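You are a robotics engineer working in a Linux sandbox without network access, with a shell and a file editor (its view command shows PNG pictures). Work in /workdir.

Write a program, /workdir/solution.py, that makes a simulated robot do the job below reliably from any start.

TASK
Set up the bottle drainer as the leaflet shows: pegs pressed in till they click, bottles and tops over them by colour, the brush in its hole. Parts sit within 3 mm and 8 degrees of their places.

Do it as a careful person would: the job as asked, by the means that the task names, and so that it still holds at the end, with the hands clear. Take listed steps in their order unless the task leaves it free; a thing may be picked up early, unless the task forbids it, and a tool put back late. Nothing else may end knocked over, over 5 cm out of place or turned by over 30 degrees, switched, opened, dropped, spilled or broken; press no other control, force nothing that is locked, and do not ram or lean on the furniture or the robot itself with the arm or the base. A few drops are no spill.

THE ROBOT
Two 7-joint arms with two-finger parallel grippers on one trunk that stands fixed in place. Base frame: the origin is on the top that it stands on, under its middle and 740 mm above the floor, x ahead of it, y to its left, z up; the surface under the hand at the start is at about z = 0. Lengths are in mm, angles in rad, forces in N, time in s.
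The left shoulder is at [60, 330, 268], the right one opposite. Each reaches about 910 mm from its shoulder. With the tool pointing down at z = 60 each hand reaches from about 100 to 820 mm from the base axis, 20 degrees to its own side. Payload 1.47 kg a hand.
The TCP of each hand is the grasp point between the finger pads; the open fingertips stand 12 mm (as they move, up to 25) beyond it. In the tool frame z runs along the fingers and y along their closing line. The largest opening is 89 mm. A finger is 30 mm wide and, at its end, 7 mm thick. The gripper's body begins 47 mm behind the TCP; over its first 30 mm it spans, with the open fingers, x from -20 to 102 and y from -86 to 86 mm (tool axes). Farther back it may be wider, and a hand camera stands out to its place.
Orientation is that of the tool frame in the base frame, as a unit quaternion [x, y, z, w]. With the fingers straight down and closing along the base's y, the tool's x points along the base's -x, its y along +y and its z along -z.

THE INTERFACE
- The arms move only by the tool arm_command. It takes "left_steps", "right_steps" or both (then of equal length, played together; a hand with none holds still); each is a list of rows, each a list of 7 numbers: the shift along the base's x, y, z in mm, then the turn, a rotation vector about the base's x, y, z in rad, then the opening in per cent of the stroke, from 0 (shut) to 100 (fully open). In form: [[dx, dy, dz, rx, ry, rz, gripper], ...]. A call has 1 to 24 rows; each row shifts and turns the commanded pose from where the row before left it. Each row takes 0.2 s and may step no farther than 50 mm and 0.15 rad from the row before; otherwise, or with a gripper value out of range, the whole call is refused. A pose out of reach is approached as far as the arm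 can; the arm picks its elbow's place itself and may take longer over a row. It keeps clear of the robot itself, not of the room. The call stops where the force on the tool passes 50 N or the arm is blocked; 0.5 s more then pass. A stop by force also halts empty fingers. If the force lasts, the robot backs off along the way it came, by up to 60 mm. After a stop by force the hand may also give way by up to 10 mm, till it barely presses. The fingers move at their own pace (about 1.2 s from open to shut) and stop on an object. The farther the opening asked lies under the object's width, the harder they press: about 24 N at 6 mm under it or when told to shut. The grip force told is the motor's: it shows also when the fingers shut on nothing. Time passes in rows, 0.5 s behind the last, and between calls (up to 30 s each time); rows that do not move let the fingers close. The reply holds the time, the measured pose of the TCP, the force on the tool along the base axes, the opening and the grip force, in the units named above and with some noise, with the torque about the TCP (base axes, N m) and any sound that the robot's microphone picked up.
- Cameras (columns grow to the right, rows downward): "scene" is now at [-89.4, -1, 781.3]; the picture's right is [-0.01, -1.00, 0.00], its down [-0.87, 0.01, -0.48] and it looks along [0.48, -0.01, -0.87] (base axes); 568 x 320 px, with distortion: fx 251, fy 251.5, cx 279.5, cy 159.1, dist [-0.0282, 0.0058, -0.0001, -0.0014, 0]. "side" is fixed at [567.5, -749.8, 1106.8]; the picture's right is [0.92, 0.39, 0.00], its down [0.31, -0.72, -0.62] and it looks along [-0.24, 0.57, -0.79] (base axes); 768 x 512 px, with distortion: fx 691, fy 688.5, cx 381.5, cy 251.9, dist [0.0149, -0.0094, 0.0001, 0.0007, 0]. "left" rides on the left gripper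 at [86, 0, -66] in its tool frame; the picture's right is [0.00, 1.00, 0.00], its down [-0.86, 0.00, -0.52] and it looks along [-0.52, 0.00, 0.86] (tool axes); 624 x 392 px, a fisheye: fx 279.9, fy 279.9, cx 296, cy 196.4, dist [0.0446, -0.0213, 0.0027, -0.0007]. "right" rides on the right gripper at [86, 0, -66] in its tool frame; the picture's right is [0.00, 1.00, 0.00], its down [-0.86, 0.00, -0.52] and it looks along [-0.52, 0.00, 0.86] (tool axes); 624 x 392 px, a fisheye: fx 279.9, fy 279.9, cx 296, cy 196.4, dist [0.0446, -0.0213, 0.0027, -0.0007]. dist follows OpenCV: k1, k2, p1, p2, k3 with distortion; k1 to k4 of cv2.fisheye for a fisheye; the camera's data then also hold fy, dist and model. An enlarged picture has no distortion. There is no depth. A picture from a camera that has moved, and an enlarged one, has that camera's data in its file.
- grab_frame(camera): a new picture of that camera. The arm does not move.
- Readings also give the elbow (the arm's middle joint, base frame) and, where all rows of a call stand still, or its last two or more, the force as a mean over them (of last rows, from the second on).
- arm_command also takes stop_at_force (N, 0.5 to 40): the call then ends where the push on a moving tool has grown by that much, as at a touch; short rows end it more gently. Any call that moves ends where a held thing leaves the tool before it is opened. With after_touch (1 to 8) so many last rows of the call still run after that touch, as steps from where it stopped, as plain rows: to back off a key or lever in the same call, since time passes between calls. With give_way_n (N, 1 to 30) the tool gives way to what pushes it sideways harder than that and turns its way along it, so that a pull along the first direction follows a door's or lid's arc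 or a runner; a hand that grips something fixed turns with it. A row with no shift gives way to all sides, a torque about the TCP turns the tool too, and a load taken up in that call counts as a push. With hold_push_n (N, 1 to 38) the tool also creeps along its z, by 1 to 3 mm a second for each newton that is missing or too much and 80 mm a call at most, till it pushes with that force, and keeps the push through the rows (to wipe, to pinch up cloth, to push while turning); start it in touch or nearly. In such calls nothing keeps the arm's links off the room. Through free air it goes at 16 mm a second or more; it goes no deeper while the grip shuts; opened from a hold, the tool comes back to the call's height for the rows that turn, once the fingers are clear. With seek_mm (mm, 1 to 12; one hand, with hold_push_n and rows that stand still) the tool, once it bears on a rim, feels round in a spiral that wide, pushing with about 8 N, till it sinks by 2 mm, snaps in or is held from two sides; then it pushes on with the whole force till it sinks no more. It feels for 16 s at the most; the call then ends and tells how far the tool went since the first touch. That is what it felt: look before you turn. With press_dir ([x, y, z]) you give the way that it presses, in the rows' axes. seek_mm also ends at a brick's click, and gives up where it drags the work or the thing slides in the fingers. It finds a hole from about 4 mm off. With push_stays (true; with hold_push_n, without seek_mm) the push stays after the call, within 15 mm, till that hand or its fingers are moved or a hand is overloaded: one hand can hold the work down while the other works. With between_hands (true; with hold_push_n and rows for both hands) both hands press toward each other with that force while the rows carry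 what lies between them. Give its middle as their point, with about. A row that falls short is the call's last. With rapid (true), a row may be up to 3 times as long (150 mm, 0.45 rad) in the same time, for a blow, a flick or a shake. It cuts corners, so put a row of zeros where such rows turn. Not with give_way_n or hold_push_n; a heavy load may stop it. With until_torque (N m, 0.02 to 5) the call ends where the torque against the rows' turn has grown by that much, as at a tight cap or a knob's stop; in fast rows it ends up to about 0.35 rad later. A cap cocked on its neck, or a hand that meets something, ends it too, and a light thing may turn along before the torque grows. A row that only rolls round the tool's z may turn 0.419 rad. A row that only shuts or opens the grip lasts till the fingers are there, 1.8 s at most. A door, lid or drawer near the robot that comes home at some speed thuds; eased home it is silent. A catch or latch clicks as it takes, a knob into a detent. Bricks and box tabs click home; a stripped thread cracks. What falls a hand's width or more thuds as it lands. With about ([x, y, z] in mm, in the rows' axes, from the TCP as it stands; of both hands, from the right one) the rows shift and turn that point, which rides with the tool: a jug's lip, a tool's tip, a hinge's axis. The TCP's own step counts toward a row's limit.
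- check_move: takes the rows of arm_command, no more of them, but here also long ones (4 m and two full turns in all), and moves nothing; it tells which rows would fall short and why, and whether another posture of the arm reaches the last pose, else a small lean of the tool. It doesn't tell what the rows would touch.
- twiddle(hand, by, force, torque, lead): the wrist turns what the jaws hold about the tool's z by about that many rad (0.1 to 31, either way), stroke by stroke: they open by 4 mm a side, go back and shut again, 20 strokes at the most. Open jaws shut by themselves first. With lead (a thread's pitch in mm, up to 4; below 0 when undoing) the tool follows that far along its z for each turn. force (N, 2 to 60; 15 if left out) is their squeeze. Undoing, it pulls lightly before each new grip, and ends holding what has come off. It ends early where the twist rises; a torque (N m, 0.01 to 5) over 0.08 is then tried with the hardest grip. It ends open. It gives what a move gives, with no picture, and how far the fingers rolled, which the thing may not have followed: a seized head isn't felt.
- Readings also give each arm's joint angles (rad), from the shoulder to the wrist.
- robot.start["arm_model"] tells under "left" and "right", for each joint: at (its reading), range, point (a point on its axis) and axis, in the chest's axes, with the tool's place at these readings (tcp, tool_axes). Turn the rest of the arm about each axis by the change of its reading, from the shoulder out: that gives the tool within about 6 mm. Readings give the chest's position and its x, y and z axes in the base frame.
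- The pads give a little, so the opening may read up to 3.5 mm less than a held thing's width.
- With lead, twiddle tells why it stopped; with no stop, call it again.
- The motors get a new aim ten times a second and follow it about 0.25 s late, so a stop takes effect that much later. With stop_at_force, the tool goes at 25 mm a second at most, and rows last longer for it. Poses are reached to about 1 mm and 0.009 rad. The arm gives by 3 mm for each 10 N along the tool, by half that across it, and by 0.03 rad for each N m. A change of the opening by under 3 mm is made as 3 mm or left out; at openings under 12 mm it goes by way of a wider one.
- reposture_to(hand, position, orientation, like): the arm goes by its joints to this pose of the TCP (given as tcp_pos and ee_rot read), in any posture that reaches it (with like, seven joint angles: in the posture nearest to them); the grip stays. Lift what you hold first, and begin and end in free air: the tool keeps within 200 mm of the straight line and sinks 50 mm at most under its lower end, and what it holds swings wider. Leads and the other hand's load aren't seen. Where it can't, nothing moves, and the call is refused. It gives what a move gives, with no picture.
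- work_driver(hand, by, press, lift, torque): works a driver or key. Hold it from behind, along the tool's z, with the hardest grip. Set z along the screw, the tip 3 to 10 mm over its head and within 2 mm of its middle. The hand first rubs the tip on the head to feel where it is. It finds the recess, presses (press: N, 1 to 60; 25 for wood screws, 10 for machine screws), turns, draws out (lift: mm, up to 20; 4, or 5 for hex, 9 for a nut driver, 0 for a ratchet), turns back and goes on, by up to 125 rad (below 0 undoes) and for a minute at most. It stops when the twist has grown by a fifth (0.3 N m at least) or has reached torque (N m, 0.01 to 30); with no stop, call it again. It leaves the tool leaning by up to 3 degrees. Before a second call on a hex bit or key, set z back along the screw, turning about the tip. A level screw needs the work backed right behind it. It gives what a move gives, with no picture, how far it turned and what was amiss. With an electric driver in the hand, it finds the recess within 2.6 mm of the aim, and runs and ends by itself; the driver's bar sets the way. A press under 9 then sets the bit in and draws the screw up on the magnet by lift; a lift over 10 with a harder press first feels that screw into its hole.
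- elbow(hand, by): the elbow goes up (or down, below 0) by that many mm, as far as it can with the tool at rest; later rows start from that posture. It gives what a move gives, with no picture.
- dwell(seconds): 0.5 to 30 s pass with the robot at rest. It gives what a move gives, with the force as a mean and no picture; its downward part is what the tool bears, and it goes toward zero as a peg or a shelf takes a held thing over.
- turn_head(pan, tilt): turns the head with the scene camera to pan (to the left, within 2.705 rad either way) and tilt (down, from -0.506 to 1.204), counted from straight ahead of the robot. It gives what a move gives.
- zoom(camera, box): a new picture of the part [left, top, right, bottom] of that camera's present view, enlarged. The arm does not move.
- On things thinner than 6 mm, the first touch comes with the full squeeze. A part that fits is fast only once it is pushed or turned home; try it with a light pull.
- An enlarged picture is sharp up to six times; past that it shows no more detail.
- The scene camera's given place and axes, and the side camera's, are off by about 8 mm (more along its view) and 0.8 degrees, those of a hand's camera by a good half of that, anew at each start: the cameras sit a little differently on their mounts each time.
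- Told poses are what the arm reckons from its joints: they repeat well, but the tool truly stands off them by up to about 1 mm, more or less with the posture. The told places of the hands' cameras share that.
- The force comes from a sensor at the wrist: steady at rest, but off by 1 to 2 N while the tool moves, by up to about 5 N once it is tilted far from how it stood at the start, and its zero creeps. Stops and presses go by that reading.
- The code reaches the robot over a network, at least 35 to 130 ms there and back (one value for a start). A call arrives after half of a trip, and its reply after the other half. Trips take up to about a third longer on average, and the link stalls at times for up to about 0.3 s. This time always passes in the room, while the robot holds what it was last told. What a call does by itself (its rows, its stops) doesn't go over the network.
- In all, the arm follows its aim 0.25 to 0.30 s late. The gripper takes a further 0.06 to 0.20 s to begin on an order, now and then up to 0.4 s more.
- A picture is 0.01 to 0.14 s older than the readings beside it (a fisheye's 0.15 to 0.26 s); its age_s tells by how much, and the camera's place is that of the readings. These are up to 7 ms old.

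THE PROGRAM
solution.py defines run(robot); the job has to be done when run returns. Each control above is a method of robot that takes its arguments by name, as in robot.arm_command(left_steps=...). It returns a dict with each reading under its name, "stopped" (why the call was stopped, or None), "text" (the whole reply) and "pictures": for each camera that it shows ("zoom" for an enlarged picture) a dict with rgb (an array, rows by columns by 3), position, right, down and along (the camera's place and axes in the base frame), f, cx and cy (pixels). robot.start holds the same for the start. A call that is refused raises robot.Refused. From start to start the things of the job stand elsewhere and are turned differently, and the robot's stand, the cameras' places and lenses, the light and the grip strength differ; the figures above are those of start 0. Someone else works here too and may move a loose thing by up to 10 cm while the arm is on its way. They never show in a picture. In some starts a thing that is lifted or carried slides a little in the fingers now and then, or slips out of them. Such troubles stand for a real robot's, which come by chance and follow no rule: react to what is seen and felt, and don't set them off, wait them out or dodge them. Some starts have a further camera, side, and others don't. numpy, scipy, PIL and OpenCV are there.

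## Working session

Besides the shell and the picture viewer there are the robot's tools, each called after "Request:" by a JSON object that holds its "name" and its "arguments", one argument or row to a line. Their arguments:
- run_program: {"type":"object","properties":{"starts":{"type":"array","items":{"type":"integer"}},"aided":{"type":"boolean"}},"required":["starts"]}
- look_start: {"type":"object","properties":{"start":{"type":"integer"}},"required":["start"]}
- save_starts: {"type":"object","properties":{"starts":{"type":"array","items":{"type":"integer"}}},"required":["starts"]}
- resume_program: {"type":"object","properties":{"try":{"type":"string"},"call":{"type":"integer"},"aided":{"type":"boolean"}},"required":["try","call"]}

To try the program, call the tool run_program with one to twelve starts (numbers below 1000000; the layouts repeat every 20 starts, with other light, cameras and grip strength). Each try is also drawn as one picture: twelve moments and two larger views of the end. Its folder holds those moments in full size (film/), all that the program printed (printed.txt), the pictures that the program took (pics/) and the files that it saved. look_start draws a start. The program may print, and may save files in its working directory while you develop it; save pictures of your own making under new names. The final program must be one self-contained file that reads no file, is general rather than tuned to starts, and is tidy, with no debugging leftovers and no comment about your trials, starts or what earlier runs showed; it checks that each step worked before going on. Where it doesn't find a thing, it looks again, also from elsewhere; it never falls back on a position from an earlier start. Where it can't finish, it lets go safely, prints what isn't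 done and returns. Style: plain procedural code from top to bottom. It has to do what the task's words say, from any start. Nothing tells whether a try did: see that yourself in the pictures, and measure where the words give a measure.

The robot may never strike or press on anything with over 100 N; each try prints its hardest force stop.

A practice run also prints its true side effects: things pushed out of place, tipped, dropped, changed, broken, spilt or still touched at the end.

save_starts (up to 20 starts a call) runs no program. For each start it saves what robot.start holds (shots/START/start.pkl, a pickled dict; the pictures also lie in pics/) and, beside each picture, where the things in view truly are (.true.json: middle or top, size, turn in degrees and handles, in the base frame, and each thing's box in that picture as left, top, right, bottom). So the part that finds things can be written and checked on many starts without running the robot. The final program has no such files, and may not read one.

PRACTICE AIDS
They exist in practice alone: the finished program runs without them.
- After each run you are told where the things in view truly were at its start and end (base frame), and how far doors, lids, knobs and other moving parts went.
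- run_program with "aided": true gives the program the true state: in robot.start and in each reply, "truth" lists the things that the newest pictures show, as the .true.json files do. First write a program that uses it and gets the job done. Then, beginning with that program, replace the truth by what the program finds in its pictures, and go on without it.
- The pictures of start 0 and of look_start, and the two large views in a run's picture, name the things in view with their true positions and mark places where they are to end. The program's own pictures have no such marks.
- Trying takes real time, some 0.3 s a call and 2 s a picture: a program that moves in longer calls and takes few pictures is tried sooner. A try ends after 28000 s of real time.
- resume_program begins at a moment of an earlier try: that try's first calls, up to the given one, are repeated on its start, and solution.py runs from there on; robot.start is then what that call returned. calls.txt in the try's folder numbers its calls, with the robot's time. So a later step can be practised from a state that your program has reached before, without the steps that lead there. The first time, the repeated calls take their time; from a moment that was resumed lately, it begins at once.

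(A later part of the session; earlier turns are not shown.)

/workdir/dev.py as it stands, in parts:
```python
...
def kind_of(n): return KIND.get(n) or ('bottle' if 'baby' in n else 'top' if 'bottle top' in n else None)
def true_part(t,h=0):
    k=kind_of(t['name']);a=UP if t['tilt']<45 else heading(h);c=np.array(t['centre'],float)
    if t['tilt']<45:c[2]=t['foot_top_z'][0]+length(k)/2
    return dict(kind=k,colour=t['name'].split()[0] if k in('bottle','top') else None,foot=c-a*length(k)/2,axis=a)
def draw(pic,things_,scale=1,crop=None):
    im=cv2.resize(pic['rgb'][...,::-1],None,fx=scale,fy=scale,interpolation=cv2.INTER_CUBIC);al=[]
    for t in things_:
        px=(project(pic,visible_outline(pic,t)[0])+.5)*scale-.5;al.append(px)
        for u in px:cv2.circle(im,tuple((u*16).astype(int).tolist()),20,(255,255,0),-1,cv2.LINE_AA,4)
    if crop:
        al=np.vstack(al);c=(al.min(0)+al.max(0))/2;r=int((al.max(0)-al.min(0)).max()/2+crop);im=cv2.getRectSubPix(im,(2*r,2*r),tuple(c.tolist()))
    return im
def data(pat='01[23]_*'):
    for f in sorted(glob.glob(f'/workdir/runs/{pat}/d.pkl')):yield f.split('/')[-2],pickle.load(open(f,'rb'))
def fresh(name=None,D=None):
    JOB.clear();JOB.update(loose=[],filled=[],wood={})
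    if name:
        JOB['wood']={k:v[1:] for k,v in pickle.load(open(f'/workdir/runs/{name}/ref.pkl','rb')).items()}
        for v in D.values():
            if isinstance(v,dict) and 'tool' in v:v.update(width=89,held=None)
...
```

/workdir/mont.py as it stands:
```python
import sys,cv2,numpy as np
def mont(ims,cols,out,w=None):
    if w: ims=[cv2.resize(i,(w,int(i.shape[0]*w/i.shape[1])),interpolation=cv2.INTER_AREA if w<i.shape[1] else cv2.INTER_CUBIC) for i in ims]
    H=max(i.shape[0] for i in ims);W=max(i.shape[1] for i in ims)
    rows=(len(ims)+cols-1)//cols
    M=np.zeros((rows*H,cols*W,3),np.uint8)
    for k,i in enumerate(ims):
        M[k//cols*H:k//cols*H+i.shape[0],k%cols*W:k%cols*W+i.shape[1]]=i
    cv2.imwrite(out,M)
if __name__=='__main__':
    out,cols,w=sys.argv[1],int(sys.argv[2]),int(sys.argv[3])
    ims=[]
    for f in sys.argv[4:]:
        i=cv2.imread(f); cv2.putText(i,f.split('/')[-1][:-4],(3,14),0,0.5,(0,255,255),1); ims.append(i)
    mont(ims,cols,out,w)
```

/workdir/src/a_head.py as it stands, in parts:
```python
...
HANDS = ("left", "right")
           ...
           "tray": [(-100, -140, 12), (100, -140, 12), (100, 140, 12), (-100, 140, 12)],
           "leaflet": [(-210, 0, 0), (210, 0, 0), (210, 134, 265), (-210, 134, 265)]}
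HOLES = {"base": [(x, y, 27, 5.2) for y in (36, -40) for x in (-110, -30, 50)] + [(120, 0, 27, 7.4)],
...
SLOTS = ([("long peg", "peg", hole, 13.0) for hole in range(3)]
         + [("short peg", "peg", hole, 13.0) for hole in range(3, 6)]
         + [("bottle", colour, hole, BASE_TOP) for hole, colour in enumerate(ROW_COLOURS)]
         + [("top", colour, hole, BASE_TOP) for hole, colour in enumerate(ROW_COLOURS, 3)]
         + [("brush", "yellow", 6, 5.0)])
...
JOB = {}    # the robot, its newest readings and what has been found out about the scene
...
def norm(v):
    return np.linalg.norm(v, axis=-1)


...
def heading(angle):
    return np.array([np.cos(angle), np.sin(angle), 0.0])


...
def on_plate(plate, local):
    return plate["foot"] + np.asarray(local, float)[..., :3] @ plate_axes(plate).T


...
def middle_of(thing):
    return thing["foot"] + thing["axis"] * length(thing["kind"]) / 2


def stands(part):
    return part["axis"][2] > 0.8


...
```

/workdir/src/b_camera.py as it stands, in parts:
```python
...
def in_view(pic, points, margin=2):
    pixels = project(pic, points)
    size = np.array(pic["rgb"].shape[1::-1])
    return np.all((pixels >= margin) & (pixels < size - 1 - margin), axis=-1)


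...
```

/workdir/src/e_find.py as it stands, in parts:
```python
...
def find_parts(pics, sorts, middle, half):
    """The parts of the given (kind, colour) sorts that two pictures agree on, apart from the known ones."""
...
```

View /workdir/tmp/m.png

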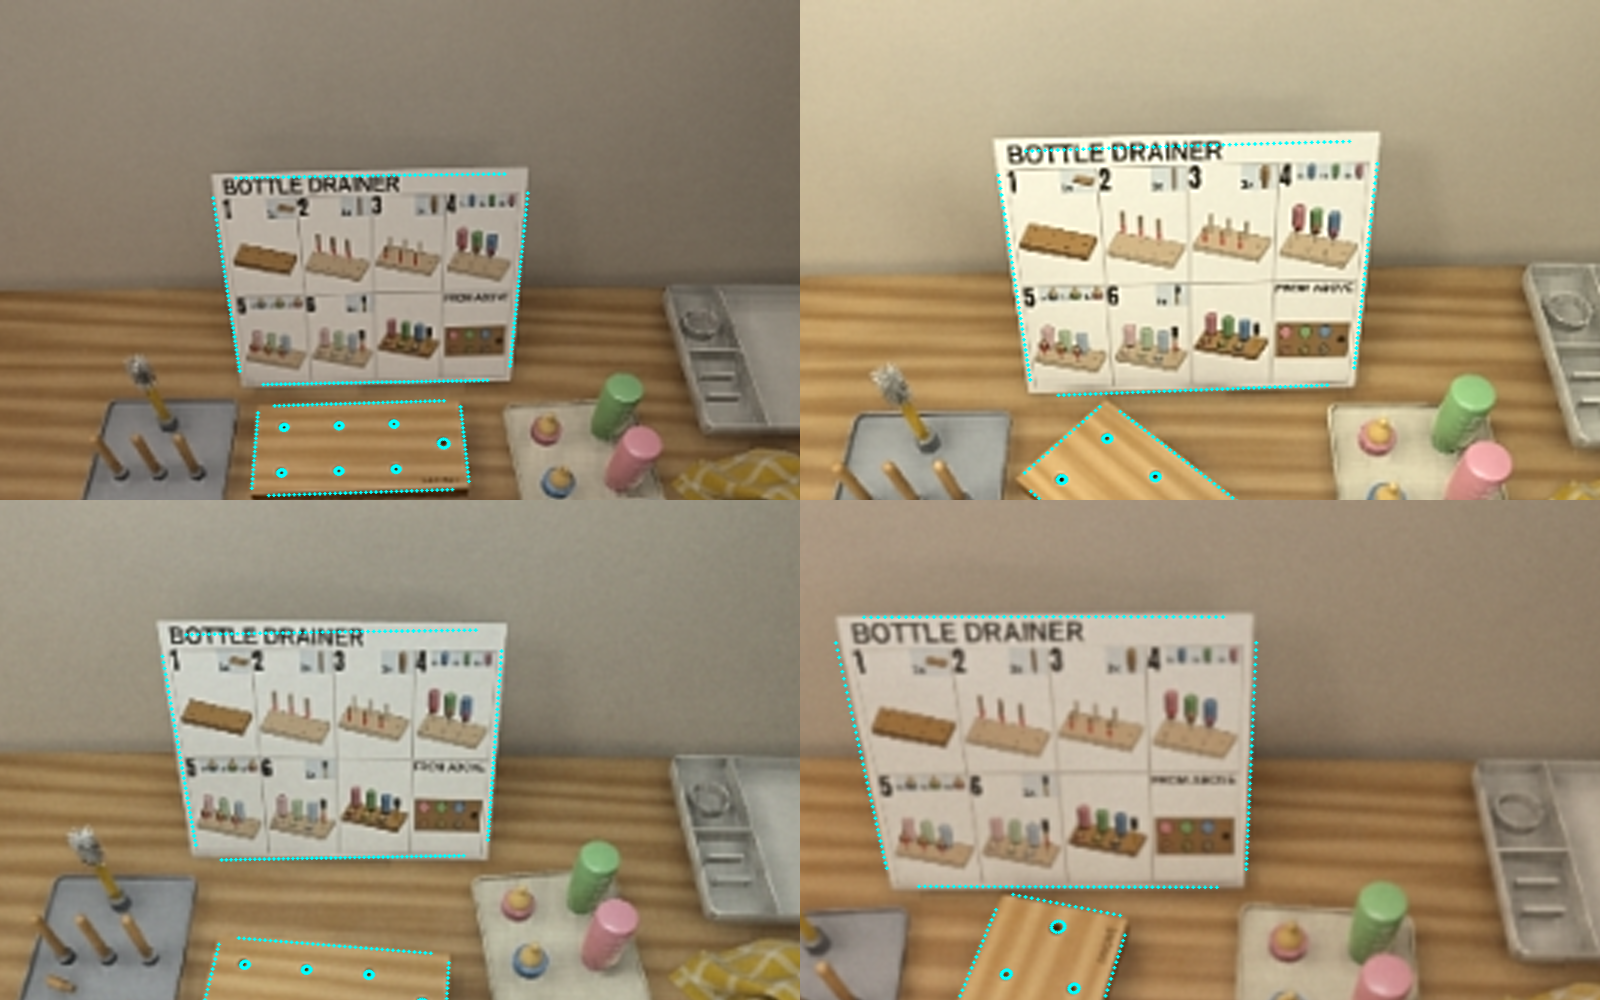

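```bash
cd /workdir && sed -i 's/(210, 134, 265), (-210, 134, 265)/(210, 137, 270), (-210, 137, 270)/' src/a_head.py && cat > t6.py <<'EOF'
from dev import *
import time
SORTS=list(dict.fromkeys(s[:2] for s in SLOTS));ims=[]
for name,D in data():
    fresh(name,D);T=[t for t in D['T'] if kind_of(t['name'])]
    JOB['base']=dict(kind='base',foot=np.r_[D['base','left'][:2],0],axis=heading(D['base','left'][2]));JOB['base']['foot']=on_plate(JOB['base'],[0,2,0])
    for h in HANDS:
        k=('far',h,1 if h=='left' else 2);pics=[D[k],D['over',h]];t0=time.time();c=np.array(D[('t',)+k[1:]]['centre'])
        P=find_parts(pics,SORTS,c,200);out=[];used=set()
        for p in P:
            d=[norm(middle_of(p)-t['centre']) for t in T];i=int(np.argmin(d));q=true_part(T[i]);ok=d[i]<5 and q['kind']==p['kind'] and stands(p)==stands(q) and q['colour'] in(None,p['colour']);used.add(i)
            out.append(('%s%.2f/%.1f'%(p['kind'][:2],p['score'],d[i])) if ok else 'FALSE %s %.2f %s %s'%(p['kind'],p['score'],middle_of(p).round(),p['axis'].round(1)))
        miss=[t['name'] for i,t in enumerate(T) if i not in used and all(in_view(p,np.array(t['centre']),10) for p in pics)]
        print(name[-2:],h[0],'%.1fs'%(time.time()-t0),*out,'MISS' if miss else '',*miss)
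        if miss or 'FALSE' in str(out):ims+=[draw(p,P) for p in pics]
if ims:mont(ims[:12],4,'tmp/m.png',400)
EOF
python3 t6.py 2>&1 | tail -20
```

```text
01 l 1.4s lo1.00/2.4 lo1.00/2.6 lo1.00/3.5 sh1.00/1.9 sh1.00/2.1 sh0.92/1.7 FALSE short peg 0.83 [336. 329.  26.] [-0. -0.  1.] FALSE short peg 0.62 [336. 266.  25.] [ 0. -0.  1.] MISS teat brush
01 r 5.5s bo0.98/1.0 bo0.94/1.4 to0.91/2.1 to0.89/2.0 
02 l 1.7s lo1.00/4.2 lo1.00/3.8 lo1.00/4.3 sh1.00/2.2 sh1.00/2.6 sh0.87/2.3 FALSE short peg 0.75 [283. 264.  26.] [-0. -0.  1.] FALSE short peg 0.62 [283. 330.  24.] [-0.  0.  1.] MISS teat brush
02 r 5.9s bo0.94/1.0 to0.86/1.0 bo0.83/0.5 to0.80/1.6 
03 l 1.8s lo1.00/1.3 lo1.00/1.1 sh1.00/1.9 lo1.00/1.1 sh0.91/1.6 sh0.80/0.7 
03 r 5.1s to0.91/0.7 bo0.86/0.7 
05 l 1.9s lo1.00/3.4 sh1.00/1.8 sh1.00/1.5 lo1.00/2.4 lo0.98/3.8 sh0.87/0.8 FALSE short peg 0.80 [282. 415.  24.] [-0. -0.  1.] MISS teat brush
05 r 6.0s bo0.88/1.3 
09 l 2.6s lo1.00/1.2 sh1.00/1.6 lo1.00/1.4 lo0.98/1.4 sh0.89/1.0 sh0.83/0.7 
09 r 7.6s bo0.97/0.4 bo0.91/0.7 to0.89/2.1 to0.69/0.7 
13 l 2.5s lo1.00/2.3 sh1.00/1.7 lo0.98/2.0 lo0.97/2.2 sh0.87/1.5 sh0.81/1.7 
13 r 4.2s to0.85/0.8 bo0.80/0.1 
15 l 2.3s lo1.00/2.6 lo1.00/2.0 lo1.00/1.1 sh1.00/2.6 sh0.92/1.8 sh0.81/1.5 FALSE short peg 0.74 [355. 368.  24.] [-0. -0.  1.] MISS teat brush
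15 r 6.9s bo0.99/1.3 bo0.97/0.8 to0.89/0.9 bo0.88/1.0 to0.80/0.9 FALSE brush 0.63 [ 297. -373.   77.] [-0.  0.  1.] 
19 l 2.2s lo1.00/0.8 lo1.00/0.9 sh1.00/0.9 lo0.99/2.6 sh0.89/0.2 sh0.87/0.7 
19 r 6.3s bo0.93/0.5 bo0.89/0.5 to0.89/1.7 to0.79/1.1 
```

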